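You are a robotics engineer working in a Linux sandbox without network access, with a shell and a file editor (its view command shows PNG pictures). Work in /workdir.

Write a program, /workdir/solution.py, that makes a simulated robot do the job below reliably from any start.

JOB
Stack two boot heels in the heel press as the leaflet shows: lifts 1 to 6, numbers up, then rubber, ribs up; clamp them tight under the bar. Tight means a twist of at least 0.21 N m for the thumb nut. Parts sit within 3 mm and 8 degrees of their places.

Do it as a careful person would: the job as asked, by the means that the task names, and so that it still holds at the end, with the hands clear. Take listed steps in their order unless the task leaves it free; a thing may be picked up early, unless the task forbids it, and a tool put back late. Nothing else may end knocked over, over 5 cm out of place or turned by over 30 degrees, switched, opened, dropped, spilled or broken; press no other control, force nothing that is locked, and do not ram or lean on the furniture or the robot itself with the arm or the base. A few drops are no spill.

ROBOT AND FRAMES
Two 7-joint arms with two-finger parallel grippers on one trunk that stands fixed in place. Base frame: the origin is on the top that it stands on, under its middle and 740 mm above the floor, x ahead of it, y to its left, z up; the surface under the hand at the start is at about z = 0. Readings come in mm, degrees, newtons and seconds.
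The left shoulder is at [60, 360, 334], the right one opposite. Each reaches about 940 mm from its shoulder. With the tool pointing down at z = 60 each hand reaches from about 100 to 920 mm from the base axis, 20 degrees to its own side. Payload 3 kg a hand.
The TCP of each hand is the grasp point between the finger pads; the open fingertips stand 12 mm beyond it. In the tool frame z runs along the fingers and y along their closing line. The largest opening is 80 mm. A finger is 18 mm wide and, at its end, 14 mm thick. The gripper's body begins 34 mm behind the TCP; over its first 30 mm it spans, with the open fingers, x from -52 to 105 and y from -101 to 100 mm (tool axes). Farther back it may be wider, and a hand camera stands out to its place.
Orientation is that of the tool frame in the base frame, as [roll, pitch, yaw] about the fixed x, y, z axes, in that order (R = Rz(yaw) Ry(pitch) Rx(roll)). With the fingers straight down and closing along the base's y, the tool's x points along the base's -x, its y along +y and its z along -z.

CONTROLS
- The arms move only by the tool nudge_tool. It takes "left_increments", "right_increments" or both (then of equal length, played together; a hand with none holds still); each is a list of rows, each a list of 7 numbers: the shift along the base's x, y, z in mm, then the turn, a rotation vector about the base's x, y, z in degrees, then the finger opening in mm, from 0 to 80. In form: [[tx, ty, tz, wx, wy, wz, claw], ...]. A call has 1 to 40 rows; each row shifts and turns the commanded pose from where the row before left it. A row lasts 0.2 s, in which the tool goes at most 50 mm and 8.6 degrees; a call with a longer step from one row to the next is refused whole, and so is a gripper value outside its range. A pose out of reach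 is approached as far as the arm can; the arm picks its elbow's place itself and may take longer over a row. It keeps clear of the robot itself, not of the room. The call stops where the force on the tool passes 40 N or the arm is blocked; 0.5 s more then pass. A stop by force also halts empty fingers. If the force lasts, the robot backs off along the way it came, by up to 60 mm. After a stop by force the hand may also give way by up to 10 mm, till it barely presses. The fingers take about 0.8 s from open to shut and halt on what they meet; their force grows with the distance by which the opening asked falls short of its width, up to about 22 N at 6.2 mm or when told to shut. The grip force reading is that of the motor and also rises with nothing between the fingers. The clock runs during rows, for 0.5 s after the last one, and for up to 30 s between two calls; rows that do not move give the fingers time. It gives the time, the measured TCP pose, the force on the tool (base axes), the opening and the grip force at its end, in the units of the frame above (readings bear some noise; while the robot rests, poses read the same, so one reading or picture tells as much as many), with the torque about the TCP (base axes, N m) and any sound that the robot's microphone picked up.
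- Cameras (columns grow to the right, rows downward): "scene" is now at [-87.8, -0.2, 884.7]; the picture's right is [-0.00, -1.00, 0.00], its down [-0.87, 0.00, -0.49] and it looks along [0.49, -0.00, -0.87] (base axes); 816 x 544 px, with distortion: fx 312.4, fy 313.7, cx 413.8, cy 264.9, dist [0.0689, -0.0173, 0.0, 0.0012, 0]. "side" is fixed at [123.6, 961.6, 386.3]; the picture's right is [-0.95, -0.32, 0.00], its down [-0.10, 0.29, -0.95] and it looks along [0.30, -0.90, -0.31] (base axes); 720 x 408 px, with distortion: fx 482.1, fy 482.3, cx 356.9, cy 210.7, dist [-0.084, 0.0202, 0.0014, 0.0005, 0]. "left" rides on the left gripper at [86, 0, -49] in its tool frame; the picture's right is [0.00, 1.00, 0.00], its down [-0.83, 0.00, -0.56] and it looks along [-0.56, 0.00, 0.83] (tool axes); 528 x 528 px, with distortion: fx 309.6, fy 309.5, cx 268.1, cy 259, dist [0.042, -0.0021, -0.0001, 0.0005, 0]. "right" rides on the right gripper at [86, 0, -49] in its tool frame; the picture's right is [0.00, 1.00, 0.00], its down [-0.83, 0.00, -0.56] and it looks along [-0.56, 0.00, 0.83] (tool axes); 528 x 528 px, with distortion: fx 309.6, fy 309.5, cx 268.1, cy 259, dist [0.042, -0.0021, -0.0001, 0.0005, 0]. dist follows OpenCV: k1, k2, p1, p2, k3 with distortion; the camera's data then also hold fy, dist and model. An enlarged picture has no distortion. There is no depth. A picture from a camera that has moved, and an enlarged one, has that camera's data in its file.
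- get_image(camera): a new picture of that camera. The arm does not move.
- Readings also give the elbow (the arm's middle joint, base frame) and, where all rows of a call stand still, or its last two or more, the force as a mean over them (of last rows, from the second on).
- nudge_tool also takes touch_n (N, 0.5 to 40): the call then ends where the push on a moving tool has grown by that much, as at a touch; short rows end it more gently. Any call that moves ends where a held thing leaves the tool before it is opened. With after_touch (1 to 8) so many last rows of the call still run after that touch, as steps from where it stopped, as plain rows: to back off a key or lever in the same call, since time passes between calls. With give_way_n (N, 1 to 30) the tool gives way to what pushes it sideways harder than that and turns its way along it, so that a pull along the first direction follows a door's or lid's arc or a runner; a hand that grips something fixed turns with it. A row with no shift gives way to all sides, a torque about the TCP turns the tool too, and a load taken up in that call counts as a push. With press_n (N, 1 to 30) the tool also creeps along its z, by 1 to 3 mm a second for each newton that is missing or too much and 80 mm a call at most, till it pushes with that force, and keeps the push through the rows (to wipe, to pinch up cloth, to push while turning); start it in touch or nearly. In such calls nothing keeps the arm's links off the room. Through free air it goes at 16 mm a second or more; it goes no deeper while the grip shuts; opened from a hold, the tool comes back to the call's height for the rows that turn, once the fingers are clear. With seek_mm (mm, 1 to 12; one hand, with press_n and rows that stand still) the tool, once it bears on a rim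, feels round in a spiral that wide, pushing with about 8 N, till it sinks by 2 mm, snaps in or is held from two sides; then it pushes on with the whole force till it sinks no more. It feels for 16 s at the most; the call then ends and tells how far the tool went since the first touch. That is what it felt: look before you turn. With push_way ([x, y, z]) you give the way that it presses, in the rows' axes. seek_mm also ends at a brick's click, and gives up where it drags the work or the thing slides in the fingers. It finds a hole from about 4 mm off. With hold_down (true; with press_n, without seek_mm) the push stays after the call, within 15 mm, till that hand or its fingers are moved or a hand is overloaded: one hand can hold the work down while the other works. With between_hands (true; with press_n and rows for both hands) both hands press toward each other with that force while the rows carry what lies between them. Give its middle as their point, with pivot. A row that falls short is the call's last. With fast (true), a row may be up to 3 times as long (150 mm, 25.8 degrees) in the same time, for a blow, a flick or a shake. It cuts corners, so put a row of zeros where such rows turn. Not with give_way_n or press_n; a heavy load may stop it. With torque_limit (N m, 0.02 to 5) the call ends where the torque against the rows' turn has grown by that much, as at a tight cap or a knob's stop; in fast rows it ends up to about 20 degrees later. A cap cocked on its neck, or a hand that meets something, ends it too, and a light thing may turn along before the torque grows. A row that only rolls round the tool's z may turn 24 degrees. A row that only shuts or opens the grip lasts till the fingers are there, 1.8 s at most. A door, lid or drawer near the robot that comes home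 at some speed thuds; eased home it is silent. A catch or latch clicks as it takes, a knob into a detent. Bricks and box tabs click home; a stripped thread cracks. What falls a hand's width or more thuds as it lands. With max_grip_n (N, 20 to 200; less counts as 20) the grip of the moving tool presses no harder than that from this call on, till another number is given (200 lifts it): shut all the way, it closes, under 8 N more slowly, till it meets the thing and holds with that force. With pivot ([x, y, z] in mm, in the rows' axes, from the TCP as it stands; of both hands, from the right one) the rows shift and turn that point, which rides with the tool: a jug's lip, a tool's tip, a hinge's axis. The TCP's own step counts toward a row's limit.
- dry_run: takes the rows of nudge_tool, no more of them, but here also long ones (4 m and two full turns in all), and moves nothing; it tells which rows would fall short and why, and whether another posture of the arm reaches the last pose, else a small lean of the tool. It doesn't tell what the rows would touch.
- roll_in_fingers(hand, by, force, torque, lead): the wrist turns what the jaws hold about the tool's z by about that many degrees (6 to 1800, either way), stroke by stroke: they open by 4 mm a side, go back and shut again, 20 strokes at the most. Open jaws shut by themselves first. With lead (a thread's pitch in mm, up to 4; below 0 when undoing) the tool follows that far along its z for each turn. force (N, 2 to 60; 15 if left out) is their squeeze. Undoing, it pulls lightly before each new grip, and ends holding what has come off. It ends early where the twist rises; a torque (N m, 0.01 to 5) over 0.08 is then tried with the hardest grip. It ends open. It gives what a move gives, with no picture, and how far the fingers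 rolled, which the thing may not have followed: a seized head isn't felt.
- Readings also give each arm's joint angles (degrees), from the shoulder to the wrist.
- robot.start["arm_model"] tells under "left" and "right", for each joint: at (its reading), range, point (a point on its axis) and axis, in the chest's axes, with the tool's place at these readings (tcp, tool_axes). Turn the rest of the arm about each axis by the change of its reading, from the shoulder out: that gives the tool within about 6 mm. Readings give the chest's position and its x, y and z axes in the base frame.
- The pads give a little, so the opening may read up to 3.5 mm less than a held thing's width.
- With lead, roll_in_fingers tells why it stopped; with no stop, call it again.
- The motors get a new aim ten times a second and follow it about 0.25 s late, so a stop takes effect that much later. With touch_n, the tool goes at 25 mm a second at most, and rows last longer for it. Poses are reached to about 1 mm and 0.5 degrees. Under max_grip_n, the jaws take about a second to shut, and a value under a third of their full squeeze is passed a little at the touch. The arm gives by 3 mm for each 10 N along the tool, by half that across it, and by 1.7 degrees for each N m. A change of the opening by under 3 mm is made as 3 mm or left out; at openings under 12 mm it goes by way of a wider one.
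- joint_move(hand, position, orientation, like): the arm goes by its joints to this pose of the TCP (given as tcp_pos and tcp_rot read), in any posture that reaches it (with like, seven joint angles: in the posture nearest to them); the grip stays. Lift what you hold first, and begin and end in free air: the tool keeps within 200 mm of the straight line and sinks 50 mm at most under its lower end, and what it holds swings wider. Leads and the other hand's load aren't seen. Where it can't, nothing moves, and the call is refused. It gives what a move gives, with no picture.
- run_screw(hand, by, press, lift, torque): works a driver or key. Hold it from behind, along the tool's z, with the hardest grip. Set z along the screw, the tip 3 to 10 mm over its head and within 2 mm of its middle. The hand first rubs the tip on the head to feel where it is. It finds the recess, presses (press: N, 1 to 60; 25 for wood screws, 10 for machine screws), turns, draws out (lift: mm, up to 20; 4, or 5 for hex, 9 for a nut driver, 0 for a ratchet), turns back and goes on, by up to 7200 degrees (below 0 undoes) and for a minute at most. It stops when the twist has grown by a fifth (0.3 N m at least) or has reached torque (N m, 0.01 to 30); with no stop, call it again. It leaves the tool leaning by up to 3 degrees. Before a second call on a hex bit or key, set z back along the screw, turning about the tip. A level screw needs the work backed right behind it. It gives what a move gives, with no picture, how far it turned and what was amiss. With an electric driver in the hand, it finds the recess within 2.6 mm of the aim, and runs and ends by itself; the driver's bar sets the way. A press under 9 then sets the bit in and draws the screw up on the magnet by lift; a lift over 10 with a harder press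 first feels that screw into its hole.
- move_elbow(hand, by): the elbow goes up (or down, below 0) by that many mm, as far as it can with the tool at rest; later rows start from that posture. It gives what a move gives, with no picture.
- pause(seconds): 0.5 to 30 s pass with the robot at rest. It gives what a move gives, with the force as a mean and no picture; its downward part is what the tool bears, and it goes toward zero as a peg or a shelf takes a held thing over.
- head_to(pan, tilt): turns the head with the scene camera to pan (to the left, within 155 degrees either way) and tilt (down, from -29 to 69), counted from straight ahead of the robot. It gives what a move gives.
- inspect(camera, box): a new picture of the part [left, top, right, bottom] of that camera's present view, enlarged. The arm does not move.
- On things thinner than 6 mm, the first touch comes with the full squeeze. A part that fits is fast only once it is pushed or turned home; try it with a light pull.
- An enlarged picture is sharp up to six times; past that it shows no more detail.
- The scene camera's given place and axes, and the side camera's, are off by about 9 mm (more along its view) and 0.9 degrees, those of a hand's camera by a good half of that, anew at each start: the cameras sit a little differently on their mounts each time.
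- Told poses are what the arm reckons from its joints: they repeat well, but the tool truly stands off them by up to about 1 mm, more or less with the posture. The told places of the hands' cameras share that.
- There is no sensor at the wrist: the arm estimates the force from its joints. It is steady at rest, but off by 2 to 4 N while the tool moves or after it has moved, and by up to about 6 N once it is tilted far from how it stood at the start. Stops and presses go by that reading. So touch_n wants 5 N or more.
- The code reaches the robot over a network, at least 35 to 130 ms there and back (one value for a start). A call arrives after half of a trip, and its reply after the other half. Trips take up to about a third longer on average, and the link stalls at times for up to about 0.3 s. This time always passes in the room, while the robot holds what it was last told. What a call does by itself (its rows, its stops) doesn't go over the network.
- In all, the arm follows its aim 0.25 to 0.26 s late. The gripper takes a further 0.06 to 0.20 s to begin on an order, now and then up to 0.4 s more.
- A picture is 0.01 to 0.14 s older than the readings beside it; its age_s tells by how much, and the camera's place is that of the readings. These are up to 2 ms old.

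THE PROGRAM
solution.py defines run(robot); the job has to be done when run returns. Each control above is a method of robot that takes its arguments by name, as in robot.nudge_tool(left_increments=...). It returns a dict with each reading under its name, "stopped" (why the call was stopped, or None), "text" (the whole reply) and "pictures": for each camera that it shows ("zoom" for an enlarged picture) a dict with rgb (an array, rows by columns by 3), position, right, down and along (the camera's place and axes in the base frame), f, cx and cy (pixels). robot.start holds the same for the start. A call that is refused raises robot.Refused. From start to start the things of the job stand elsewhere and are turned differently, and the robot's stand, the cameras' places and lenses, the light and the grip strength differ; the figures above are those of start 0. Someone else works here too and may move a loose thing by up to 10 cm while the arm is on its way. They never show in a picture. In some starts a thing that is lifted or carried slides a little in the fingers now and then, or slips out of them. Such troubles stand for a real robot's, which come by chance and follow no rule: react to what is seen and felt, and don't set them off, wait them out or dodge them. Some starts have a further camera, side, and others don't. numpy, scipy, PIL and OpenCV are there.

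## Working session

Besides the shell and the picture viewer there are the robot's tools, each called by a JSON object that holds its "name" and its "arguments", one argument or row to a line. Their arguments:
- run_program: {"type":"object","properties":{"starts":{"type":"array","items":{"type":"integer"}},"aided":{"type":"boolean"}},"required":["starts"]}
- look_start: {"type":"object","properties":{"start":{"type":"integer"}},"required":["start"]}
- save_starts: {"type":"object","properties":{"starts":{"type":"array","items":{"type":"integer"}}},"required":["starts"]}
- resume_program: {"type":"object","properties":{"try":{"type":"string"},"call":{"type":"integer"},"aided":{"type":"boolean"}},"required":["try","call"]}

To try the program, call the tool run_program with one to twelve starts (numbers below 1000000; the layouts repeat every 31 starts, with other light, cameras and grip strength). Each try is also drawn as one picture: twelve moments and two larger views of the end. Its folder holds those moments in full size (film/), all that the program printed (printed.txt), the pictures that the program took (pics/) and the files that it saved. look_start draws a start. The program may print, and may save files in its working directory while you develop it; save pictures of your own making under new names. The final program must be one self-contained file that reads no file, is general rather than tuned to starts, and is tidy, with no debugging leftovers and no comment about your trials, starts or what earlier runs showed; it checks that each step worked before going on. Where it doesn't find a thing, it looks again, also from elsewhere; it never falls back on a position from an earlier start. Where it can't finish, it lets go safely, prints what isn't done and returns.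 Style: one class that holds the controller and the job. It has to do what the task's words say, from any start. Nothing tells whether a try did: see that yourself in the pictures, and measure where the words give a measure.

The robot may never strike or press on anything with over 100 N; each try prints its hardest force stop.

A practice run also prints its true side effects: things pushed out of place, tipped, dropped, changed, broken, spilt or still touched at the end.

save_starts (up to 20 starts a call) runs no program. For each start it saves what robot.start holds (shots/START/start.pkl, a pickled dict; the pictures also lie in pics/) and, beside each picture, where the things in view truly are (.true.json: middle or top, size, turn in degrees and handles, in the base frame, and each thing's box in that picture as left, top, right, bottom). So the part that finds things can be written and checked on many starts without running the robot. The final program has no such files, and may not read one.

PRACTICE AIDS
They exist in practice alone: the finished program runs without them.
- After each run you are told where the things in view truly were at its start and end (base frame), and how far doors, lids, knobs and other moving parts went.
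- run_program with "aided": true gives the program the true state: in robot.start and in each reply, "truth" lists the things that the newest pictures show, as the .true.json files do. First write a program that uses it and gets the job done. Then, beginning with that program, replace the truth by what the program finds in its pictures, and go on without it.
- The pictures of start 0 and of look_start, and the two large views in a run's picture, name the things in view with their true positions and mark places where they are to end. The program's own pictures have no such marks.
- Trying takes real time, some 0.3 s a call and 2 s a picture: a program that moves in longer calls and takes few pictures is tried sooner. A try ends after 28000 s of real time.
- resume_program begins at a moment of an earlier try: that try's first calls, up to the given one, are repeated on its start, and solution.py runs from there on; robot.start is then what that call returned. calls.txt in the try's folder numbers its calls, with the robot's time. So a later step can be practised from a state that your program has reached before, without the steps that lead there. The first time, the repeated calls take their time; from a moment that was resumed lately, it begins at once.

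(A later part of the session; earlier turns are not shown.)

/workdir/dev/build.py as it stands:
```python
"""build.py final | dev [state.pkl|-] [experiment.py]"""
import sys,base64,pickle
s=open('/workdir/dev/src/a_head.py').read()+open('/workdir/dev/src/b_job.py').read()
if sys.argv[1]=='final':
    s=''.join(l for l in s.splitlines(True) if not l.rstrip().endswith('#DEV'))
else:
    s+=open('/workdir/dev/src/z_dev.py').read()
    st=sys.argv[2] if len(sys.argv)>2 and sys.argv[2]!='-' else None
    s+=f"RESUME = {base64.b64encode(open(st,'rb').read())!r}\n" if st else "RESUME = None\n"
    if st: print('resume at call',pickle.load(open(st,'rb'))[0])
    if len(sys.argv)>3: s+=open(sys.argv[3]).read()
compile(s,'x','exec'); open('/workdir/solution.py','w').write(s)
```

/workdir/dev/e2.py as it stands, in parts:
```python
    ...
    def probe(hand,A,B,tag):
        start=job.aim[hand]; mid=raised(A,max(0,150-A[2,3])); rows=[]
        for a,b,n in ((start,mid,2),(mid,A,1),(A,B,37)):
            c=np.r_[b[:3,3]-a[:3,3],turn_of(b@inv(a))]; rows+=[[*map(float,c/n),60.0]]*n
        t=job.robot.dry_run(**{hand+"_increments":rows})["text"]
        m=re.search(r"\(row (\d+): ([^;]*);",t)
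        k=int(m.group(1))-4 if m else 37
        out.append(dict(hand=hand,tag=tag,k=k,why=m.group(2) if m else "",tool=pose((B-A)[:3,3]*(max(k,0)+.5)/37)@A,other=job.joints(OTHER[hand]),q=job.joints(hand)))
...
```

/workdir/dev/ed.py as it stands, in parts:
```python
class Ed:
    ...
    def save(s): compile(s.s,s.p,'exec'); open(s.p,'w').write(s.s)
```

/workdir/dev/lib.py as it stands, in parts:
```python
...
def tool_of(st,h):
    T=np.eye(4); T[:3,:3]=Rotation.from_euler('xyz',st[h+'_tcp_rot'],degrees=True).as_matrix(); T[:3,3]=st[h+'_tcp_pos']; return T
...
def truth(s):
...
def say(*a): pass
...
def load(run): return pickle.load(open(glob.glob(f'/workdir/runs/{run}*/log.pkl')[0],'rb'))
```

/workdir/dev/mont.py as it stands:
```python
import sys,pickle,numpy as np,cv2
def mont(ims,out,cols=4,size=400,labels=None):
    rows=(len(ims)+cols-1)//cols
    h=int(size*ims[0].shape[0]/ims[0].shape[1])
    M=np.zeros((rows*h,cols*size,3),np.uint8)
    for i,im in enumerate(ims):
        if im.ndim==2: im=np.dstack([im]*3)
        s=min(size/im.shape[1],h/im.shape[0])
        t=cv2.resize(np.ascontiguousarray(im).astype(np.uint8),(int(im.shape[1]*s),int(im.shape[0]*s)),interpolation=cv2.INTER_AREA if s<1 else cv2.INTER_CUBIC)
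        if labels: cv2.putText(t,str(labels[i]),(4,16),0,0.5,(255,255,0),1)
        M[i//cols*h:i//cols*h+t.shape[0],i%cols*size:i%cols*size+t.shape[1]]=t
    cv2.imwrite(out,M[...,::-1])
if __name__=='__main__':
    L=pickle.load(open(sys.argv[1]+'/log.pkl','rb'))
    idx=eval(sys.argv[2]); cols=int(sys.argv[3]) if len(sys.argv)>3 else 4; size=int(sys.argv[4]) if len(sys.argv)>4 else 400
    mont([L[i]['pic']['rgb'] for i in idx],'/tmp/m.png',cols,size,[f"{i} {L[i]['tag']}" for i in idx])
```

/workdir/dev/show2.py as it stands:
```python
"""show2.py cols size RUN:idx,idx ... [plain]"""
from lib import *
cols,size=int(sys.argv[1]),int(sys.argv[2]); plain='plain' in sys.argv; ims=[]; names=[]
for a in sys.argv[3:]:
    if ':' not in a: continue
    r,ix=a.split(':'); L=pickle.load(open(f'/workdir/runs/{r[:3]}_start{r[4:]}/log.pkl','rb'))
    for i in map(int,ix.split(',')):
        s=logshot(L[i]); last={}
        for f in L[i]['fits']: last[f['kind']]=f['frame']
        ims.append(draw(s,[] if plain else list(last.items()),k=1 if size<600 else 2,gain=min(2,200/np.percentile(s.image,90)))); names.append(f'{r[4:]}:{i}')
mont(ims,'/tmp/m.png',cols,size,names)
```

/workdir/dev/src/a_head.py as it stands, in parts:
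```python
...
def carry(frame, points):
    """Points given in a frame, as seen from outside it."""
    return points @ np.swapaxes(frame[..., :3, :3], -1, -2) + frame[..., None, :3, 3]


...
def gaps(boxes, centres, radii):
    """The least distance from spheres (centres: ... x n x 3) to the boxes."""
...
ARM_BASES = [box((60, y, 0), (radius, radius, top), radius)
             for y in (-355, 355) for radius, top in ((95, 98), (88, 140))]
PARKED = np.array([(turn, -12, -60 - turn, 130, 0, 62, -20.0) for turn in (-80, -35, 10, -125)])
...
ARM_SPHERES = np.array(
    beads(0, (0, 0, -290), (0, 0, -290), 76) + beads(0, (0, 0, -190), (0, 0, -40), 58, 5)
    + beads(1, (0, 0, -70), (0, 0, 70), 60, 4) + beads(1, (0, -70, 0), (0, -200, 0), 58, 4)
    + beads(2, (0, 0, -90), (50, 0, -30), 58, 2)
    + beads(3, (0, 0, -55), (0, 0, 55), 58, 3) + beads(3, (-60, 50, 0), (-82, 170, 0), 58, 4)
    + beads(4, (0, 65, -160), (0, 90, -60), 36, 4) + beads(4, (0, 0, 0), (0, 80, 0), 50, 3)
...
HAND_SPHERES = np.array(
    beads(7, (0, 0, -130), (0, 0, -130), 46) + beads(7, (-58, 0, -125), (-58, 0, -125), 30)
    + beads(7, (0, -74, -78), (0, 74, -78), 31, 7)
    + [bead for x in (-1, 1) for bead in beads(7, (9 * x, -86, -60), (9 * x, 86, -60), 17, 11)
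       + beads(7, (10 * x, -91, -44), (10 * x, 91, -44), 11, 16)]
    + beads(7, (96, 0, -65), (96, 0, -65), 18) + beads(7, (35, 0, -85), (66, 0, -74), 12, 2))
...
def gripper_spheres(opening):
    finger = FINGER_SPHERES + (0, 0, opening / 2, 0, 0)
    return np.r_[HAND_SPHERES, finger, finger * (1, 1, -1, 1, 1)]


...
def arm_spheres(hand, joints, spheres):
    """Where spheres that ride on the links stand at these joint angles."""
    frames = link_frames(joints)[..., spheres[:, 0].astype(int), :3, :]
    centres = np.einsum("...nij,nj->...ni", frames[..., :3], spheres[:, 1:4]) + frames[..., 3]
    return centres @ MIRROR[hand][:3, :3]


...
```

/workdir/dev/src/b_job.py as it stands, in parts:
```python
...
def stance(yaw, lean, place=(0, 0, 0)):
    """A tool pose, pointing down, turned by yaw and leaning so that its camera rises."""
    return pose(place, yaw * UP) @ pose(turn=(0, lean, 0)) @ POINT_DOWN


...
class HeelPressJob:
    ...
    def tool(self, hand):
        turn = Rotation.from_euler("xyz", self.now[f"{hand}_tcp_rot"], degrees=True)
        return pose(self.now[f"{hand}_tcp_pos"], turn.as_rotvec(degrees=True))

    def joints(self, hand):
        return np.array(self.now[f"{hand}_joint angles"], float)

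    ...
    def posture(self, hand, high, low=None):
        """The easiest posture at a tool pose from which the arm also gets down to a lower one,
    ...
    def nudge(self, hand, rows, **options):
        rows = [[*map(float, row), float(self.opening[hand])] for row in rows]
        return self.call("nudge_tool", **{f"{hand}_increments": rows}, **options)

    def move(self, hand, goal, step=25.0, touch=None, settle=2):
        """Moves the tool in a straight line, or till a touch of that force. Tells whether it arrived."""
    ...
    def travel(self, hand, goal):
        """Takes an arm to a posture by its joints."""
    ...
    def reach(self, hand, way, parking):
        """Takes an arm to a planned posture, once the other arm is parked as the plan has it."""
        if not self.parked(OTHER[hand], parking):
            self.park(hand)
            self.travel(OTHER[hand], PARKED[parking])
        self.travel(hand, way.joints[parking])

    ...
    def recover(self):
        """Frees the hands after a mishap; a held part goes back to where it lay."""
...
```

```bash
cd /workdir/runs; awk -F'[][]' '$2>=349 && $2<=362' 029_start17/notes.txt | cut -c1-170; awk -F'[][]' '$2>=304 && $2<=316' 029_start5/notes.txt | cut -c1-170
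```

```text
[349]     nudge r t603 [461.6 120.1  15.3] q [42 48  6 93 10 55 32]  F [ 0.5  0.7 -0.2] w 43.40 
[350]     nudge r t606 [505.  126.8 135. ] q [40 42  6 84  9 70 33]  F [ 0.9 -0.3 -0.8] w 43.40 
[351]     joint r t608 [208.5 272.5 132.2] q [ 65  33   8 103  21  48  71] [-1.  0.  1.  0. -1. -0.  1.] F [ 0.9 -0.3 -0.7] w 43.40 
[352]     nudge r t610 [206.9 273.  132. ] q [ 66  33   8 103  21  48  71]  F [ 0.6  0.2 -1.1] w 43.40 
[353]   fit#100 lift 6 at [207.3 273.9 116.9] d [-0.3  0.1  0.2 -0.  -0.   0.2] seen 0.94 match 0.93 holes 1.00
[353]   fit#100 press at [221.1 312.7  -0.1] d [ 0.3  1.8  1.1  0.  -0.  -0.5] seen 0.41 match 0.93 holes 0.00
[354]     nudge r t611 [208.  271.7  86.2] q [ 65  38   9 103  22  43  70]  F [ 1.5 -0.1 -1.1] w 43.40 
[355]   fit#101 lift 6 at [208.2 272.9  70.9] d [-0.2 -0.3 -0.1 -0.1 -0.1  0.1] seen 0.94 match 0.93 holes 1.00
[355]   fit#101 press at [221.6 312.9  -0.1] d [-0.4  0.4 -0.  -0.   0.  -0.1] seen 0.23 match 0.97 holes 0.00
[356]     nudge r t613 [209.  271.7  79.9] q [ 65  39   9 102  22  43  70]  F [-0.1 -0.6 -1.6] w 43.40 
[357]     nudge r t616 [209.  271.5  74.7] q [ 65  39   9 102  22  42  69]  F [ 1.4  0.4 -0.7] w 43.40 
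[358]   fit#102 lift 6 at [209.  272.5  59.4] d [ 0.2 -0.1 -0.1  0.  -0.   0.1] seen 0.94 match 0.91 holes 1.00
[358] thread [ 0.04  0.06 10.54] 0.91 0.00
[359]     nudge r t617 [208.6 271.2  85.5] q [ 65  38   9 103  22  43  70]  F [ 0.4  0.7 -0.4] w 43.40 
[360]   fit#103 lift 6 at [208.8 272.4  70.2] d [ 0.   0.  -0.1 -0.  -0.   0. ] seen 0.94 match 0.92 holes 1.00
[360]   fit#103 press at [221.6 313.   -0.1] d [-0.   0.1 -0.  -0.   0.  -0. ] seen 0.23 match 0.95 holes 0.00
[361]     nudge r t618 [208.7 271.3  79.7] q [ 65  39   9 103  22  42  70]  F [ 0.4  0.9 -0.8] w 43.40 
[362]     nudge r t621 [208.6 271.3  74.6] q [ 65  39   9 103  22  42  70]  F [0.1 0.8 0.4] w 43.40 
[304]     nudge l t517 [ 287.1 -179.9   15.7] q [ 59  42   6 105  15  47  36]  F [0.5 0.9 2.4] w 39.80 
[305]     nudge l t520 [ 328.6 -191.4  135.6] q [ 56  33   5 100  13  62  38]  F [ 0.6  2.  -1.3] w 39.80 
[306]     joint l t522 [200.5  73.7 134.8] q [ 52  -7   8 159  15  47  18] [-5. -0.  5. -0.  1.  0. -1.] F [ 1.6 -0.6  0.4] w 39.80 
[307]     nudge l t523 [200.5  73.5 134.7] q [ 52  -7   8 159  15  47  18]  F [ 1.5 -0.4  0.3] w 39.80 
[308]   fit#91 rubber at [201.1  74.  118.1] d [-0.5  0.3 -0.9 -0.2  0.  -0.4] seen 0.95 match 0.56 holes 0.85
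[308]   fit#91 rubber at [202.8  73.2 115.7] d [-0.1  1.9 -2.4  2.   0.4  0.5] seen 0.97 match 0.95 holes 0.88
[308]   fit#91 rubber at [203.2  72.9 115.2] d [-0.6  1.1  0.5 -1.5  0.4  0. ] seen 0.99 match 0.95 holes 0.85
[308]   fit#91 press at [227.  107.1  -0.5] d [-0.2  2.5 -0.7  0.  -0.   0.2] seen 0.42 match 0.94 holes 0.00
[309]     nudge l t525 [200.9  73.2  89. ] q [ 52   3   8 158  17  40  15]  F [0.  1.  0.8] w 39.80 
[310]   fit#92 rubber at [202.4  72.6  69.9] d [ 0.5 -0.  -0.1  0.1 -0.   0.1] seen 1.00 match 0.99 holes 0.88
[310]   fit#92 press at [227.1 107.   -0.5] d [ 0.1  0.1  0.  -0.  -0.  -0. ] seen 0.23 match 0.92 holes 0.00
[311]     nudge l t527 [201.7  73.4  84.1] q [ 52   4   8 158  17  39  15]  F [-0.4  0.5  2.4] w 39.80 
[312]     nudge l t529 [201.7  72.8  75.5] q [ 52   5   8 157  17  37  15]  F [1.2 1.7 4.2] w 39.80 
[313]   fit#93 rubber at [203.2  72.1  56.4] d [ 0.1  0.1 -0.  -0.  -0.   0.1] seen 1.00 match 0.99 holes 0.85
[313] thread [0.   0.38 0.88] 0.99 0.00
[314]     nudge l t530 [201.4  72.6  74.8] q [ 52   6   8 157  17  37  15]  F [1.1 0.8 0.8] w 49.70 
[315]     nudge l t532 [201.1  73.5 135.4] q [ 51  -6   8 158  16  48  17]  F [ 1.2 -0.2 -1. ] w 49.70 
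[316]   fit#94 press at [226.6 107.1  -0.3] d [ 0.1 -0.5  0.2  0.  -0.  -0. ] seen 0.41 match 0.95 holes 0.00
[316]   fit#94 rubber at [200.7  73.4  56.7] d [ 0.1 -1.9  1.  -3.3  0.2  0.2] seen 1.00 match 0.96 holes 0.04
[316] seated rubber [ 0.11 -1.85  1.01] [-3.35  0.18  0.16] 0.96 0.04
[316] checkpoint 13
[316] plan rubber -1 [422.08 261.57] left 1.94 0 direct [-24.  24.  88.] [ 0.01 -0.  ]
```

```bash
cd /workdir/dev; python3 show2.py 3 520 029_17:101,102 029_5:91,92,93,94 plain
```

```text
(no output)
```

View /tmp/m.png

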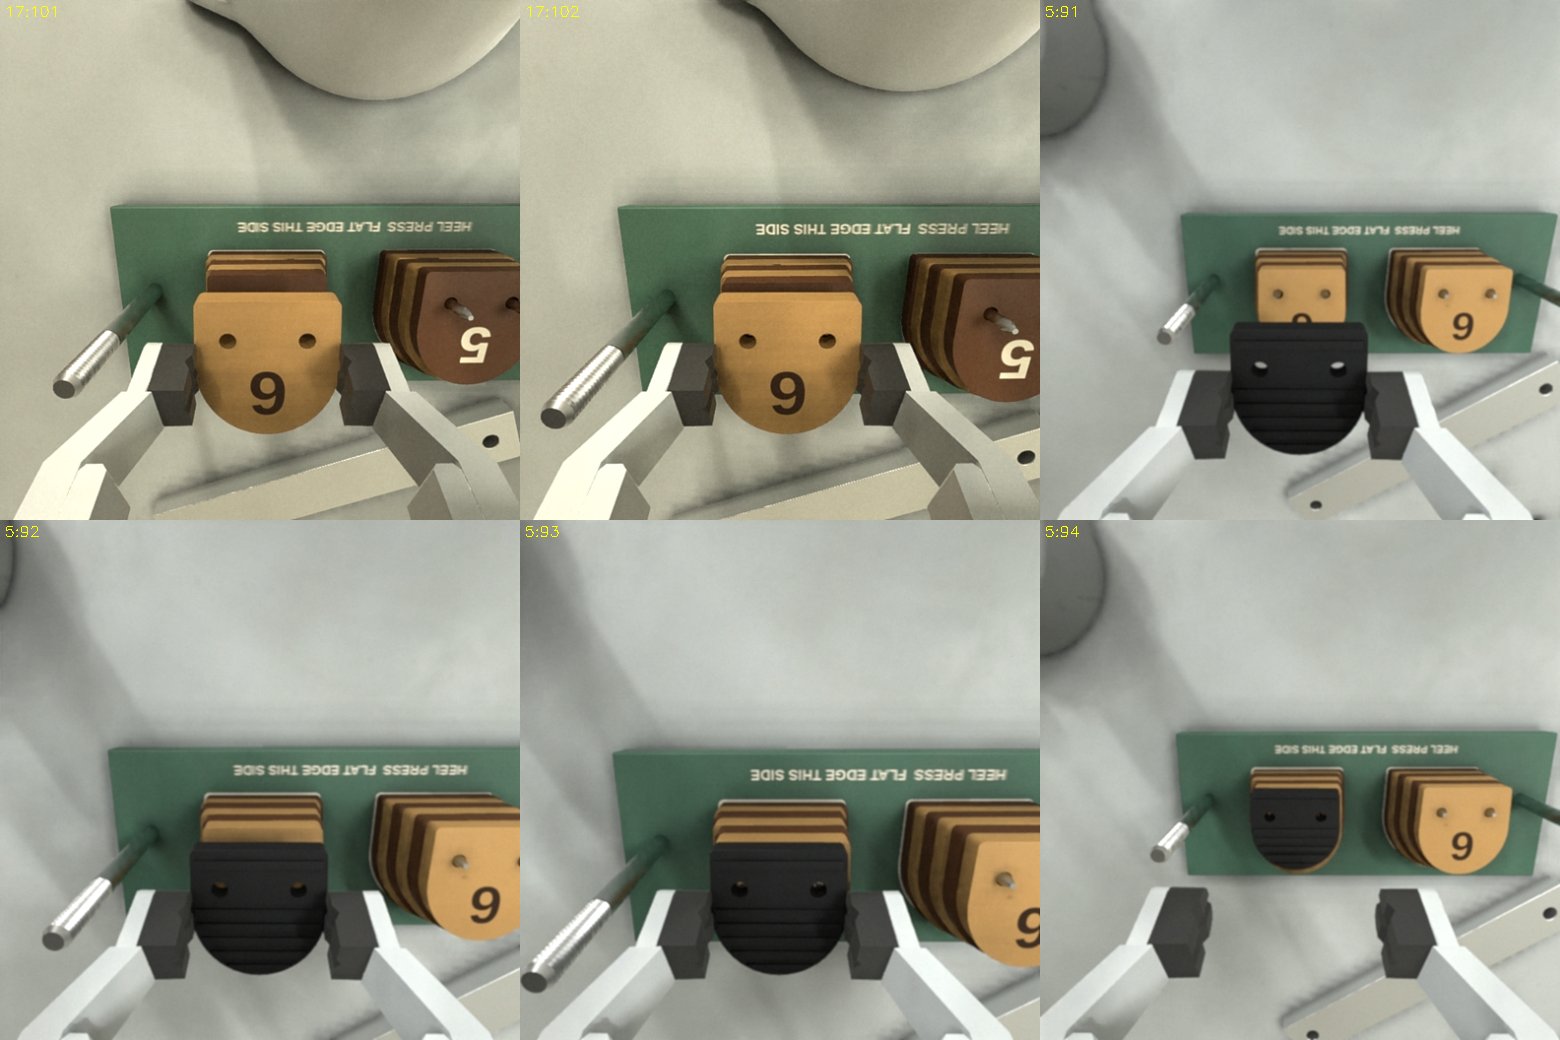

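```bash
cd /workdir/dev; cat > t.py <<'E'
from lib import *
L=load('029_start17')
for i,e in enumerate(L):
    if e['call'] in (58,64,70,76,109,114,358,363,368,373,405,410,415,420):
        T=tool_of(e['state'],'right'); G=gripper_spheres(e['state']['right_gripper_width'])
        c=carry(T,G[:,1:4]); g=np.array([gaps(ARM_BASES,c[k:k+1],G[k:k+1,4]) for k in range(len(G))]); k=g.argmin()
        cam=carry(T,np.array([[86,0,-49.]]))[0]
        print(e['call'],T[:3,3],'gap',g.min().round(1),G[k,1:],c[k],'r',np.hypot(c[k,0]-60,c[k,1]-355).round(1),'cam',cam,np.hypot(cam[0]-60,cam[1]-355).round(1))
E
python3 t.py; cd ../runs; awk -F'[][]' '$2>=628 && $2<=646' 029_start17/notes.txt | cut -c1-200; grep -h REFUSED 029_start17/notes.txt | cut -c1-200 | head -8
```

```text
58 [215.2 269.9  61.9] gap 11.1 [ 96.   0. -65.  18.] [149.05 286.28 155.7 ] r 112.5 cam [152.9  285.35 137.25] 116.1
64 [215.7 270.5  57.6] gap 9.3 [ 96.   0. -65.  18.] [150.26 287.66 151.75] r 112.6 cam [153.99 286.66 133.28] 116.2
70 [216.3 269.4  54. ] gap 10.0 [ 96.   0. -65.  18.] [151.03 285.21 148.5 ] r 114.7 cam [154.71 284.43 130.01] 118.1
76 [215.9 270.9  56.9] gap 9.9 [ 96.   0. -65.  18.] [150.63 286.7  151.4 ] r 113.5 cam [154.3  285.88 132.91] 116.9
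109 [216.5 270.   54.6] gap 9.7 [ 96.   0. -65.  18.] [150.88 285.76 148.87] r 114.2 cam [154.61 284.91 130.39] 117.7
114 [216.8 270.   52.7] gap 9.1 [ 96.   0. -65.  18.] [151.37 286.54 146.97] r 114.2 cam [155.07 285.54 128.49] 117.7
358 [209.  271.5  74.7] gap 16.1 [ 96.   0. -65.  18.] [142.82 287.75 168.5 ] r 106.7 cam [146.67 286.81 150.05] 110.3
363 [208.6 271.3  74.6] gap 15.8 [ 96.   0. -65.  18.] [142.48 287.8  168.39] r 106.4 cam [146.33 286.88 149.95] 110.0
368 [208.6 271.1  74.7] gap 16.1 [ 96.   0. -65.  18.] [142.34 287.02 168.49] r 106.8 cam [146.2  286.14 150.05] 110.3
373 [209.  273.1  74.8] gap 14.7 [ 96.   0. -65.  18.] [142.39 290.32 168.12] r 104.7 cam [146.34 289.28 149.7 ] 108.5
405 [208.7 271.4  74.2] gap 15.4 [ 96.   0. -65.  18.] [142.7  288.36 167.99] r 106.2 cam [146.55 287.44 149.55] 109.8
410 [209.4 271.6  74.5] gap 16.0 [ 96.   0. -65.  18.] [143.23 287.88 168.29] r 106.9 cam [147.09 287.01 149.85] 110.5
415 [208.9 270.3  75.2] gap 16.1 [ 96.   0. -65.  18.] [142.12 286.87 168.51] r 106.7 cam [146.13 286.03 150.09] 110.3
420 [209.2 272.3  74.4] gap 15.6 [ 96.   0. -65.  18.] [143.03 288.58 168.19] r 106.3 cam [146.89 287.71 149.75] 109.9
[628]   fit#194 press at [221.5 312.5   0.1] d [ 0.2 -0.   0.2  0.   0.  -0.1] seen 0.44 match 0.91 holes 0.00
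[628]   fit#194 rubber at [226.2 354.6  56.6] d [-0.1 -1.3  0.5  2.1  0.2 -0. ] seen 1.00 match 0.97 holes 0.69
[628] seated rubber [-0.06 -1.33  0.48] [ 2.11  0.21 -0.01] 0.97 0.69
[628] checkpoint 14
[628] plan bar 0 [341.77 279.88] right 17.24 2 direct [ 0. 30.  0.] [58.  0.]
[629]     joint r t1047 [357.1 155.3 133.2] q [ 28  25  34 130  43   8  98] [ 1. -0. -1. -0.  2.  0. -2.] F [2.6 0.4 0.6] w 49.00 
[630]     nudge r t1049 [356.5 157.1 130.1] q [ 28  26  34 129  43   8  98]  F [ 1.2 -1.7  0.5] w 41.00 
[631]   fit#195 bar at [342.5 282.1  -0. ] d [-0.2  1.  -0.  -0.  -0.  -0.5] seen 0.73 match 0.98 holes 0.85
[632]     nudge r t1051 [350.6 212.6  36.2] q [ 38  44  29 116  40   0  98]  F [0.  0.  0.4] w 41.00 
[633]     nudge r t1053 [349.5 224.4  16.2] q [ 40  48  28 113  40  -1  98]  F [ 0.8 -0.5  0.3] w 41.00 
[634]     nudge r t1054 [349.7 224.2  16.2] q [ 40  48  28 113  40  -1  98]  F [ 0.2 -0.2  0.8] w 33.80 
[635]     nudge r t1057 [357.6 156.5 135.4] q [ 31  24  31 129  44   9  98]  F [ 1.3  0.  -2.4] w 33.80 
[636]     joint r t1060 [260.8 274.7 311.5] q [ 49  11  24 120  12  20  28] [-2.  0.  2. -0. -1. -0.  1.] F [ 1.1 -0.6 -2.7] w 33.80 
[637]   REFUSED joint_move [  56.   29.   14.  121.  -64.    2. -127.] it found no way there; nothing moved
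[638]     joint r t1063 [273.2 251.4 267.1] q [ 49  13  20 126 -24   8 -56] [-2.  0.  2. -0. -1.  0.  1.] F [ 0.5 -0.6 -3. ] w 33.80 
[639]     joint r t1066 [202.6 257.7 132. ] q [  56   29   14  121  -63    2 -127] [ 0.  0. -0.  0.  0. -0.  0.] F [ 1.1 -0.1 -2.1] w 33.80 
[640]     nudge r t1067 [202.3 257.5 131.7] q [  56   29   14  121  -64    2 -127]  F [ 1.6 -0.8 -1.5] w 33.80 
[641]   fit#196 bar at [215.8 312.9 115.4] d [ 1.3  1.   0.  -0.  -0.1  0.7] seen 0.55 match 0.67 holes 1.00
[641]   fit#196 bar at [216.5 312.7 111.7] d [ 0.1  0.8 -3.7 -0.5 -2.8 -0.6] seen 0.56 match 0.99 holes 1.00
[641]   fit#196 bar at [218.9 323.6 113.2] d [ 1.6  1.5 -6.5 -0.9 -1.4  0.2] seen 0.56 match 0.77 holes 0.15
[641]   fit#196 press at [221.3 312.    0.3] d [ 0.4  0.   0.2 -0.   0.   0. ] seen 0.34 match 0.97 holes 0.00
[642]     nudge r t1069 [200.8 257.  119.2] q [  69   31   -1  118  -78   -5 -109]  F [ 0.7 -0.3 -2.3] w 33.80 
[643]   fit#197 bar at [215.5 313.  101.3] d [-0.1  0.1 -0.3 -0.  -0.1 -0.1] seen 0.57 match 0.99 holes 1.00
[643]   fit#197 press at [221.2 311.9   0.1] d [ 0.2 -0.1 -0.2 -0.   0.  -0.1] seen 0.32 match 0.96 holes 0.00
[644]     nudge r t1070 [201.7 257.1 117.9] q [  69   31   -1  118  -78   -5 -108]  F [ 0.8 -0.1 -3. ] w 33.80 
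[644] TROUBLE the right hand did not get there (out of reach)
[645]     nudge r t1071 [201.  257.6 134.8] q [  64   28    5  120  -72   -2 -116]  F [ 1.5 -1.  -2.2] w 33.80 
[646]     joint r t1077 [434.  177.  270.9] q [ 34  13  21 123   6  15  28] [-1.  0.  1. -0.  0. -0. -0.] F [ 0.9  0.  -2.8] w 33.80 
[637]   REFUSED joint_move [  56.   29.   14.  121.  -64.    2. -127.] it found no way there; nothing moved
[670]   REFUSED joint_move [ 30.  10.  21. 122. -24.  -1. -26.] it found no way there; nothing moved
[679]   REFUSED joint_move [ 38.  24.  24. 108.  11.  20.  44.] it found no way there; nothing moved
[680]   REFUSED joint_move [ 42.  24.  26. 113.  18.  12.  49.] it found no way there; nothing moved
[777]   REFUSED joint_move [ 54.  18.   3. 114. -13. -11. -35.] it found no way there; nothing moved
[778]   REFUSED joint_move [ 55.  16.  18. 113.   6.   1.  -2.] it found no way there; nothing moved
[779]   REFUSED joint_move [ 50.  14.  17. 128.  41.  -1.  67.] it found no way there; nothing moved
[781]   REFUSED joint_move [ 49.  23.  14. 127.  63.   5.  98.] it found no way there; nothing moved
```

```bash
cd /workdir/dev; cat > e13.py <<'E'
def EXPERIMENT(job):
    r = job.robot.robot
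    def cut(t): return t[:420].replace("\n", " | ")
    rows = [[0, 0, -2, 0, 0, 0, 0]] * 18
    print("DRY", cut(r.dry_run(right_increments=rows)["text"]))
    print("DRY2", cut(r.dry_run(right_increments=[[-7, 1.5, 10, 0, 0, 0, 0]] + rows)["text"]))
    a = r.nudge_tool(right_increments=rows[:15], touch_n=7)
    print("MOVE", a["stopped"], cut(a["text"]), [k for k in a])
    a = r.nudge_tool(right_increments=rows[:3], touch_n=12)
    print("MOVE", a["stopped"], cut(a["text"]))
    from PIL import Image
    Image.fromarray(r.inspect(camera="scene", box=[100,200,340,400])["pictures"]["zoom"]["rgb"]).save("s.png")
E
python3 build.py dev ../runs/029_start17/state_00.pkl e13.py
```

```text
resume at call 29
```

{"name": "resume_program", "arguments": {
  "try": "029_start17",
  "call": 55
}}

```text
start 17: the program ran to its end; ended at 102 s after 5 calls; force stops 0; side effects: heel lift1b is still touched; picture: runs/030_start17/film.png
truly, at the start (base frame, mm): heel press middle [221.0, 312.0, 44.0], turned -103.0 degrees; heel lift middle [140.0, 550.0, 4.0], turned -99.0 degrees; heel lift middle [468.0, 31.0, 4.0], turned -82.0 degrees; heel lift middle [224.0, 104.0, 4.0], turned -93.0 degrees; heel lift middle [338.0, 482.0, 4.0], turned -90.0 degrees; heel lift middle [257.0, -11.0, 4.0], turned -73.0 degrees; heel lift middle [433.0, 558.0, 4.0], turned -101.0 degrees; heel lift middle [349.0, 120.0, 4.0], turned -98.0 degrees; heel lift middle [244.0, 514.0, 4.0], turned -60.0 degrees; heel lift middle [485.0, 228.0, 4.0], turned -108.0 degrees; heel lift middle [332.0, 602.0, 4.0], turned -114.0 degrees; heel lift middle [448.0, 456.0, 4.0], turned -105.0 degrees; heel lift middle [461.0, 120.0, 4.0], turned -82.0 degrees; rubber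 top piece middle [499.0, 356.0, 3.0], turned -86.0 degrees; rubber top piece middle [340.0, -2.0, 3.0], turned -117.0 degrees; clamp bar middle [341.0, 279.0, 6.0], turned -83.0 degrees
truly, at the end (base frame, mm): heel press middle [221.0, 312.0, 44.0], turned -103.0 degrees; heel lift middle [140.0, 550.0, 4.0], turned -99.0 degrees; heel lift middle [215.0, 270.0, 49.0], turned -103.0 degrees; heel lift middle [224.0, 104.0, 4.0], turned -93.0 degrees; heel lift middle [338.0, 482.0, 4.0], turned -90.0 degrees; heel lift middle [257.0, -11.0, 4.0], turned -73.0 degrees; heel lift middle [433.0, 558.0, 4.0], turned -101.0 degrees; heel lift middle [349.0, 120.0, 4.0], turned -98.0 degrees; heel lift middle [244.0, 514.0, 4.0], turned -60.0 degrees; heel lift middle [485.0, 228.0, 4.0], turned -108.0 degrees; heel lift middle [332.0, 602.0, 4.0], turned -114.0 degrees; heel lift middle [448.0, 456.0, 4.0], turned -105.0 degrees; heel lift middle [461.0, 120.0, 4.0], turned -82.0 degrees; rubber top piece middle [499.0, 356.0, 3.0], turned -86.0 degrees; rubber top piece middle [340.0, -2.0, 3.0], turned -117.0 degrees; clamp bar middle [341.0, 279.0, 6.0], turned -83.0 degrees
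DRY every row is in reach
DRY2 every row is in reach
MOVE None time: 100.6 | left_tcp_pos: [310.6, 766.3, 280.7] | left_tcp_rot: [-166.6, -3.3, -141.7] | left_contact_force: [1.0, 1.3, -1.6] | left_wrist_torque: [-0.1, 0.01, -0.12] | left_gripper_width: 80.0 | left_grasp_force: 0.0 | left_joint angles: [8.1, -11.1, -68.3, 130.1, 1.2, 62.0, -21.0] | left_elbow: [39.9, 439.9, 650.0] | right_tcp_pos: [215.1, 270.0, 61.9] | right_tcp_rot: [179.9, -19.9, 166.0] | right_contact_force: [1.4, -0.7, -1.5] | rig ['stopped', 'text', 'time', 'left_tcp_pos', 'left_tcp_rot', 'left_contact_force', 'left_wrist_torque', 'left_gripper_width', 'left_grasp_force', 'left_joint angles', 'left_elbow', 'right_tcp_pos', 'right_tcp_rot', 'right_contact_force', 'right_wrist_torque', 'right_gripper_width', 'right_grasp_force', 'right_joint angles', 'right_elbow', "right joints allow a turn about the tool's z of", 'chest position', 'chest axes', 'head pan, tilt', 'pictures']
MOVE None time: 101.8 | left_tcp_pos: [310.6, 766.3, 280.7] | left_tcp_rot: [-166.6, -3.3, -141.7] | left_contact_force: [1.0, 1.3, -1.5] | left_wrist_torque: [-0.11, 0.02, -0.13] | left_gripper_width: 80.0 | left_grasp_force: 0.1 | left_joint angles: [8.1, -11.1, -68.3, 130.1, 1.2, 62.0, -21.0] | left_elbow: [39.9, 439.9, 650.0] | right_tcp_pos: [215.1, 270.0, 61.9] | right_tcp_rot: [179.9, -19.9, 166.0] | right_contact_force: [1.4, -0.7, -1.5] | ri
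placed 0
calls 29 pictures 0 real 4
```

```bash
cd /workdir/dev; cat > e13.py <<'E'
def EXPERIMENT(job):
    r = job.robot.robot
    def cut(t): return " | ".join(l for l in t.split("\n") if not l.startswith(("left_", "chest", "head", "right_joint", "right_elb", "right_gr")))[:900]
    rows = [[0, 0, -2, 0, 0, 0, 0]] * 18
    a = r.nudge_tool(right_increments=rows[:15], touch_n=7)
    print("MOVE", a["stopped"], cut(a["text"]))
    a = r.nudge_tool(right_increments=[[0,0,-1,0,0,0,0]]*3+[[0]*7]*3)
    print("MOVE", a["stopped"], cut(a["text"]))
    for k,(dx,dy) in enumerate(((0,0),)):
        from PIL import Image
        Image.fromarray(r.inspect(camera="scene", box=[220,290,380,400])["pictures"]["zoom"]["rgb"]).save("s.png")
        if "side" in r.start["pictures"]: Image.fromarray(r.get_image(camera="side")["pictures"]["side"]["rgb"]).save("d.png")
E
python3 build.py dev ../runs/029_start17/state_00.pkl e13.py
```

```text
resume at call 29
```

{"name": "resume_program", "arguments": {
  "try": "029_start17",
  "call": 55
}}

```text
start 17: the program ran to its end; ended at 102 s after 3 calls; force stops 0; side effects: heel lift1b is still touched; picture: runs/031_start17/film.png
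truly, at the start (base frame, mm): heel press middle [221.0, 312.0, 44.0], turned -103.0 degrees; heel lift middle [140.0, 550.0, 4.0], turned -99.0 degrees; heel lift middle [468.0, 31.0, 4.0], turned -82.0 degrees; heel lift middle [224.0, 104.0, 4.0], turned -93.0 degrees; heel lift middle [338.0, 482.0, 4.0], turned -90.0 degrees; heel lift middle [257.0, -11.0, 4.0], turned -73.0 degrees; heel lift middle [433.0, 558.0, 4.0], turned -101.0 degrees; heel lift middle [349.0, 120.0, 4.0], turned -98.0 degrees; heel lift middle [244.0, 514.0, 4.0], turned -60.0 degrees; heel lift middle [485.0, 228.0, 4.0], turned -108.0 degrees; heel lift middle [332.0, 602.0, 4.0], turned -114.0 degrees; heel lift middle [448.0, 456.0, 4.0], turned -105.0 degrees; heel lift middle [461.0, 120.0, 4.0], turned -82.0 degrees; rubber top piece middle [499.0, 356.0, 3.0], turned -86.0 degrees; rubber top piece middle [340.0, -2.0, 3.0], turned -117.0 degrees; clamp bar middle [341.0, 279.0, 6.0], turned -83.0 degrees
truly, at the end (base frame, mm): heel press middle [221.0, 312.0, 44.0], turned -103.0 degrees; heel lift middle [140.0, 550.0, 4.0], turned -99.0 degrees; heel lift middle [215.0, 270.0, 50.0], turned -103.0 degrees; heel lift middle [224.0, 104.0, 4.0], turned -93.0 degrees; heel lift middle [338.0, 482.0, 4.0], turned -90.0 degrees; heel lift middle [257.0, -11.0, 4.0], turned -73.0 degrees; heel lift middle [433.0, 558.0, 4.0], turned -101.0 degrees; heel lift middle [349.0, 120.0, 4.0], turned -98.0 degrees; heel lift middle [244.0, 514.0, 4.0], turned -60.0 degrees; heel lift middle [485.0, 228.0, 4.0], turned -108.0 degrees; heel lift middle [332.0, 602.0, 4.0], turned -114.0 degrees; heel lift middle [448.0, 456.0, 4.0], turned -105.0 degrees; heel lift middle [461.0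, 120.0, 4.0], turned -82.0 degrees; rubber top piece middle [499.0, 356.0, 3.0], turned -86.0 degrees; rubber top piece middle [340.0, -2.0, 3.0], turned -117.0 degrees; clamp bar middle [341.0, 279.0, 6.0], turned -83.0 degrees
MOVE None time: 100.4 | right_tcp_pos: [215.1, 270.1, 62.4] | right_tcp_rot: [179.9, -19.9, 166.0] | right_contact_force: [2.1, -1.4, -0.9] | right_wrist_torque: [0.09, 0.21, 0.32] | right joints allow a turn about the tool's z of: [0.0, -50.0]
MOVE None time: 102.2 | right_tcp_pos: [215.1, 270.0, 62.4] | right_tcp_rot: [179.9, -19.9, 166.0] | right_contact_force: [2.0, -1.3, -0.8] | right_mean force: [2.08, -1.34, -0.85] | right_wrist_torque: [0.09, 0.21, 0.33] | right joints allow a turn about the tool's z of: [0.0, -50.0]
placed 0
calls 29 pictures 0 real 4
```

```bash
cd /workdir/dev; cat > e13.py <<'E'
def EXPERIMENT(job):
    out = []
    job.recover()
    job.reach("right", Record(joints=PARKED), 2)
    d = np.array([0.95, -0.31, 0]); ang = np.degrees(np.arctan2(d[1], d[0]))
    job.opening["right"] = 50
    for lean, yaw in [(l, y) for l in (0, 20, 40, -20) for y in (0, 30, 60, 90, 130, -30, -60, -90)]:
        first = True
        for z in (135, 110, 80, 50, 26):
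            T = stance(ang + yaw, lean, np.array([60, 355, z]) + 255 * d)
            try:
                if first:
                    w = job.posture("right", T)
                    if not w or w.costs[2] > 15: break
                    job.travel("right", w.joints[2]); first = False
                job.aim["right"] = job.tool("right"); job.move("right", T)
                a = job.nudge("right", [np.r_[-4 * d, 0, 0, 0]] * 38 + [np.zeros(6)] * 2, touch_n=10)
                out.append((lean, yaw, z, job.tool("right"), job.joints("right"), job.joints("left"), a["stopped"]))
                job.aim["right"] = job.tool("right"); job.move("right", T)
            except RuntimeError as e:
                say("ERR", lean, yaw, z, e); job.aim["right"] = job.tool("right")
    pickle.dump(out, open("probe.pkl", "wb")); print(len(out))
E
grep -n "checkpoint 0" ../runs/029_start5/notes.txt; cat > t.py <<'E'
from lib import *
for n in (5,11): print(n,[(k,f[:2,3].round()) for k,f in truth(n) if f[1,3]>200 and f[0,3]<400])
E
python3 t.py; python3 build.py dev ../runs/029_start5/state_00.pkl e13.py
```

```text
32:[34] checkpoint 0
5 [('lift 1', array([184., 382.])), ('lift 2', array([331., 292.])), ('lift 4', array([188., 280.])), ('lift 5', array([304., 399.]))]
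11 [('lift 1', array([ 70., 209.])), ('lift 2', array([296., 230.])), ('lift 4', array([155., 246.])), ('lift 5', array([259., 358.]))]
resume at call 34
```

{"name": "resume_program", "arguments": {
  "try": "029_start5",
  "call": 34
}}

```text
start 5: the program ran to its end; ended at 1244 s after 464 calls; force stops 11, the hardest at 50 N; side effects: none; picture: runs/032_start5/film.png
truly, at the start (base frame, mm): heel press middle [226.0, 108.0, 44.0], turned -119.0 degrees; heel lift middle [184.0, 382.0, 4.0], turned -119.0 degrees; heel lift middle [415.0, -238.0, 4.0], turned -78.0 degrees; heel lift middle [262.0, -65.0, 4.0], turned -91.0 degrees; heel lift middle [331.0, 292.0, 4.0], turned -96.0 degrees; heel lift middle [170.0, -146.0, 4.0], turned -110.0 degrees; heel lift middle [419.0, 368.0, 4.0], turned -135.0 degrees; heel lift middle [356.0, -98.0, 4.0], turned -86.0 degrees; heel lift middle [188.0, 280.0, 4.0], turned -109.0 degrees; heel lift middle [482.0, 22.0, 4.0], turned -69.0 degrees; heel lift middle [304.0, 399.0, 4.0], turned -99.0 degrees; heel lift middle [499.0, 269.0, 4.0], turned -98.0 degrees; heel lift middle [445.0, -64.0, 4.0], turned -109.0 degrees; rubber top piece middle [422.0, 263.0, 3.0], turned -72.0 degrees; rubber top piece middle [286.0, -180.0, 3.0], turned -105.0 degrees; clamp bar middle [366.0, 88.0, 6.0], turned -86.0 degrees
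truly, at the end (base frame, mm): heel press middle [209.0, 118.0, 44.0], turned -108.0 degrees; heel lift middle [184.0, 382.0, 4.0], turned -119.0 degrees; heel lift middle [415.0, -238.0, 4.0], turned -78.0 degrees; heel lift middle [262.0, -65.0, 4.0], turned -91.0 degrees; heel lift middle [331.0, 292.0, 4.0], turned -96.0 degrees; heel lift middle [170.0, -146.0, 4.0], turned -110.0 degrees; heel lift middle [419.0, 368.0, 4.0], turned -135.0 degrees; heel lift middle [356.0, -98.0, 4.0], turned -86.0 degrees; heel lift middle [188.0, 280.0, 4.0], turned -109.0 degrees; heel lift middle [482.0, 22.0, 4.0], turned -69.0 degrees; heel lift middle [304.0, 399.0, 4.0], turned -99.0 degrees; heel lift middle [499.0, 269.0, 4.0], turned -98.0 degrees; heel lift middle [445.0, -64.0, 4.0], turned -109.0 degrees; rubber top piece middle [422.0, 263.0, 3.0], turned -72.0 degrees; rubber top piece middle [286.0, -180.0, 3.0], turned -105.0 degrees; clamp bar middle [366.0, 88.0, 6.0], turned -86.0 degrees
128
placed 0
calls 498 pictures 0 real 443
```

```bash
cd /workdir/dev; cat > t.py <<'E'
from lib import *
P=pickle.load(open('/workdir/runs/032_start5/probe.pkl','rb')); last=None
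G=gripper_spheres(50)
for lean,yaw,z,T,jr,jl,st in P:
    c=carry(T,G[:,1:4]); g=np.array([gaps(ARM_BASES,c[k:k+1],G[k:k+1,4]) for k in range(len(G))]); 
    A=arm_spheres('left',jl,ARM_SPHERES); g2=(cdist(c,A)-ARM_SPHERES[:,4]).min(1)-G[:,4]
    k=g.argmin(); k2=g2.argmin()
    if (lean,yaw)!=last: print(f'\n{lean:3d} {yaw:3d}:',end=''); last=(lean,yaw)
    nm=lambda k:'cam' if G[k,1]>30 else 'fin' if k>=len(HAND_SPHERES) else 'bod'
    print(f" | z{z} r{np.hypot(T[0,3]-60,T[1,3]-355):.0f} {nm(k)}{g[k]:3.0f} h{c[k,2]:.0f} a{g2[k2]:3.0f}{' T' if st else ''}",end='')
E
python3 t.py
```

```text
  0   0: | z135 r172 cam 41 h199 a  4 | z110 r176 cam 17 h175 a  6 | z80 r212 cam 10 h144 a 41 | z50 r253 cam 47 h119 a 81 T
  0  30: | z135 r142 fin 30 h156 a  8 | z110 r146 cam 17 h175 a  8 | z80 r191 cam 13 h144 a 46 | z50 r219 cam 34 h116 a 70 T | z26 r222 cam 34 h92 a 63 T
  0  60: | z135 r155 fin 26 h157 a  9 | z110 r188 bod 14 h153 a 40 | z80 r190 bod 11 h140 a 41 | z50 r191 bod  7 h94 a 36 | z26 r191 bod  5 h86 a 29
  0  90: | z135 r168 bod 29 h180 a  6 | z110 r201 bod 15 h154 a 40 | z80 r205 bod 14 h140 a 44 | z50 r207 bod 10 h94 a 40
  0 130: | z135 r142 fin 19 h157 a 13 | z110 r171 bod 14 h154 a 39 | z80 r173 bod  8 h140 a 41 | z50 r174 bod  5 h109 a 38 | z26 r190 bod 16 h86 a 44 T
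  0 -30: | z135 r214 cam 60 h199 a 64 | z110 r215 cam 45 h175 a 64 | z80 r198 cam 19 h145 a 49 | z50 r194 cam 13 h115 a 46 | z26 r192 cam  5 h91 a 33
  0 -60: | z135 r148 fin 20 h157 a  7 | z110 r186 bod 14 h154 a 41 | z80 r191 bod 12 h139 a 46 | z50 r191 bod  7 h95 a 40 | z26 r190 bod  5 h86 a 32
  0 -90: | z135 r168 bod 28 h179 a  7 | z110 r200 bod 15 h154 a 40 | z80 r202 bod 12 h140 a 42 | z50 r203 bod  6 h94 a 37 | z26 r202 bod  3 h104 a 29
 20   0: | z135 r134 fin 39 h132 a -7 | z110 r140 fin 39 h107 a -1 | z80 r146 cam 16 h174 a  4 | z50 r244 cam 71 h145 a102 T | z26 r245 cam 68 h121 a101 T
 20  30: | z135 r132 fin 20 h132 a  9 | z110 r129 fin 12 h106 a  7 | z80 r132 fin 13 h76 a  9 | z50 r191 cam 31 h145 a 63 T | z26 r188 cam 27 h121 a 62 T
 20  60: | z135 r143 fin 18 h132 a 12 | z110 r173 bod 15 h155 a 40 | z80 r174 bod 10 h124 a 41 | z50 r174 bod  4 h95 a 33 | z26 r175 bod  5 h71 a 26
 20  90: | z135 r167 bod 22 h173 a  9 | z110 r202 bod 15 h148 a 42 | z80 r203 bod 12 h140 a 43 | z50 r203 bod  6 h95 a 36 | z26 r203 bod  5 h99 a 30
 20 130: | z135 r207 bod 41 h173 a 50 | z110 r204 bod 26 h164 a 47 | z80 r199 bod 11 h152 a 42 | z50 r201 bod 10 h104 a 45 | z26 r202 bod  4 h98 a 36
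 20 -30: | z135 r145 fin 34 h131 a 16 | z110 r142 fin 25 h107 a 15 | z80 r138 cam 15 h173 a 10
 20 -60: | z135 r142 fin 18 h132 a 19 | z110 r171 bod 14 h154 a 43 | z80 r173 bod 11 h124 a 46 | z50 r173 bod  4 h95 a 37 | z26 r174 bod  5 h70 a 30
 20 -90: | z135 r166 bod 22 h173 a  8 | z110 r200 bod 15 h148 a 43 | z80 r202 bod 12 h138 a 44 | z50 r202 bod  5 h95 a 37 | z26 r202 bod  4 h85 a 29
 40   0: | z135 r113 fin 18 h133 a  8 | z110 r113 fin 13 h108 a  7 | z80 r114 fin 11 h78 a  9 | z50 r220 cam 85 h163 a115 T | z26 r221 cam 83 h137 a115 T
 40  30: | z135 r131 fin 18 h133 a 31 | z110 r131 fin 13 h107 a 31 | z80 r131 fin 12 h77 a 32 | z50 r144 cam 18 h161 a 43 | z26 r143 cam 10 h137 a 43
 40 -30: | z135 r130 fin 17 h133 a 28 | z110 r130 fin 13 h108 a 29 | z80 r130 fin 11 h78 a 29
 40 -60: | z135 r164 bod 34 h175 a 51 T | z110 r158 bod 13 h150 a 45 | z80 r158 bod 10 h119 a 47 | z50 r197 bod 38 h92 a 68 T
 40 -90: | z135 r184 bod 14 h162 a 29 | z110 r200 bod 14 h151 a 45 | z80 r200 bod 11 h108 a 47 | z50 r241 bod 45 h90 a 73 T
-20   0: | z135 r230 cam 20 h164 a 44 | z110 r228 cam  9 h138 a 41 | z80 r227 cam  5 h109 a 39 | z50 r255 cam 29 h79 a 54 T
-20  30: | z135 r197 cam 17 h163 a 43 | z110 r201 cam 12 h137 a 46 | z80 r201 cam  8 h109 a 44 | z50 r213 cam 16 h78 a 42 T | z26 r219 cam 21 h55 a 44 T
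-20  60: | z135 r169 bod 22 h173 a  5 | z110 r201 bod 15 h148 a 36 | z80 r205 bod 11 h153 a 41
-20  90: | z135 r166 bod 22 h173 a  9 | z110 r201 bod 15 h147 a 43 | z80 r202 bod 12 h140 a 44 | z50 r203 bod  6 h94 a 37 | z26 r220 bod 23 h100 a 47 T
-20 130: | z135 r139 fin 17 h132 a 31 | z110 r154 bod 15 h155 a 44 | z80 r154 bod  9 h124 a 45 | z50 r160 bod  9 h96 a 43 T
-20 -60: | z135 r198 bod 28 h173 a 35 | z110 r202 bod 16 h148 a 39 | z80 r208 bod 15 h153 a 45 | z50 r210 bod 11 h103 a 44 | z26 r209 bod  6 h99 a 36
-20 -90: | z135 r168 bod 22 h173 a  9 | z110 r201 bod 15 h147 a 42 | z80 r202 bod 12 h140 a 43 | z50 r203 bod  6 h95 a 36 | z26 r203 bod  5 h99 a 30
```

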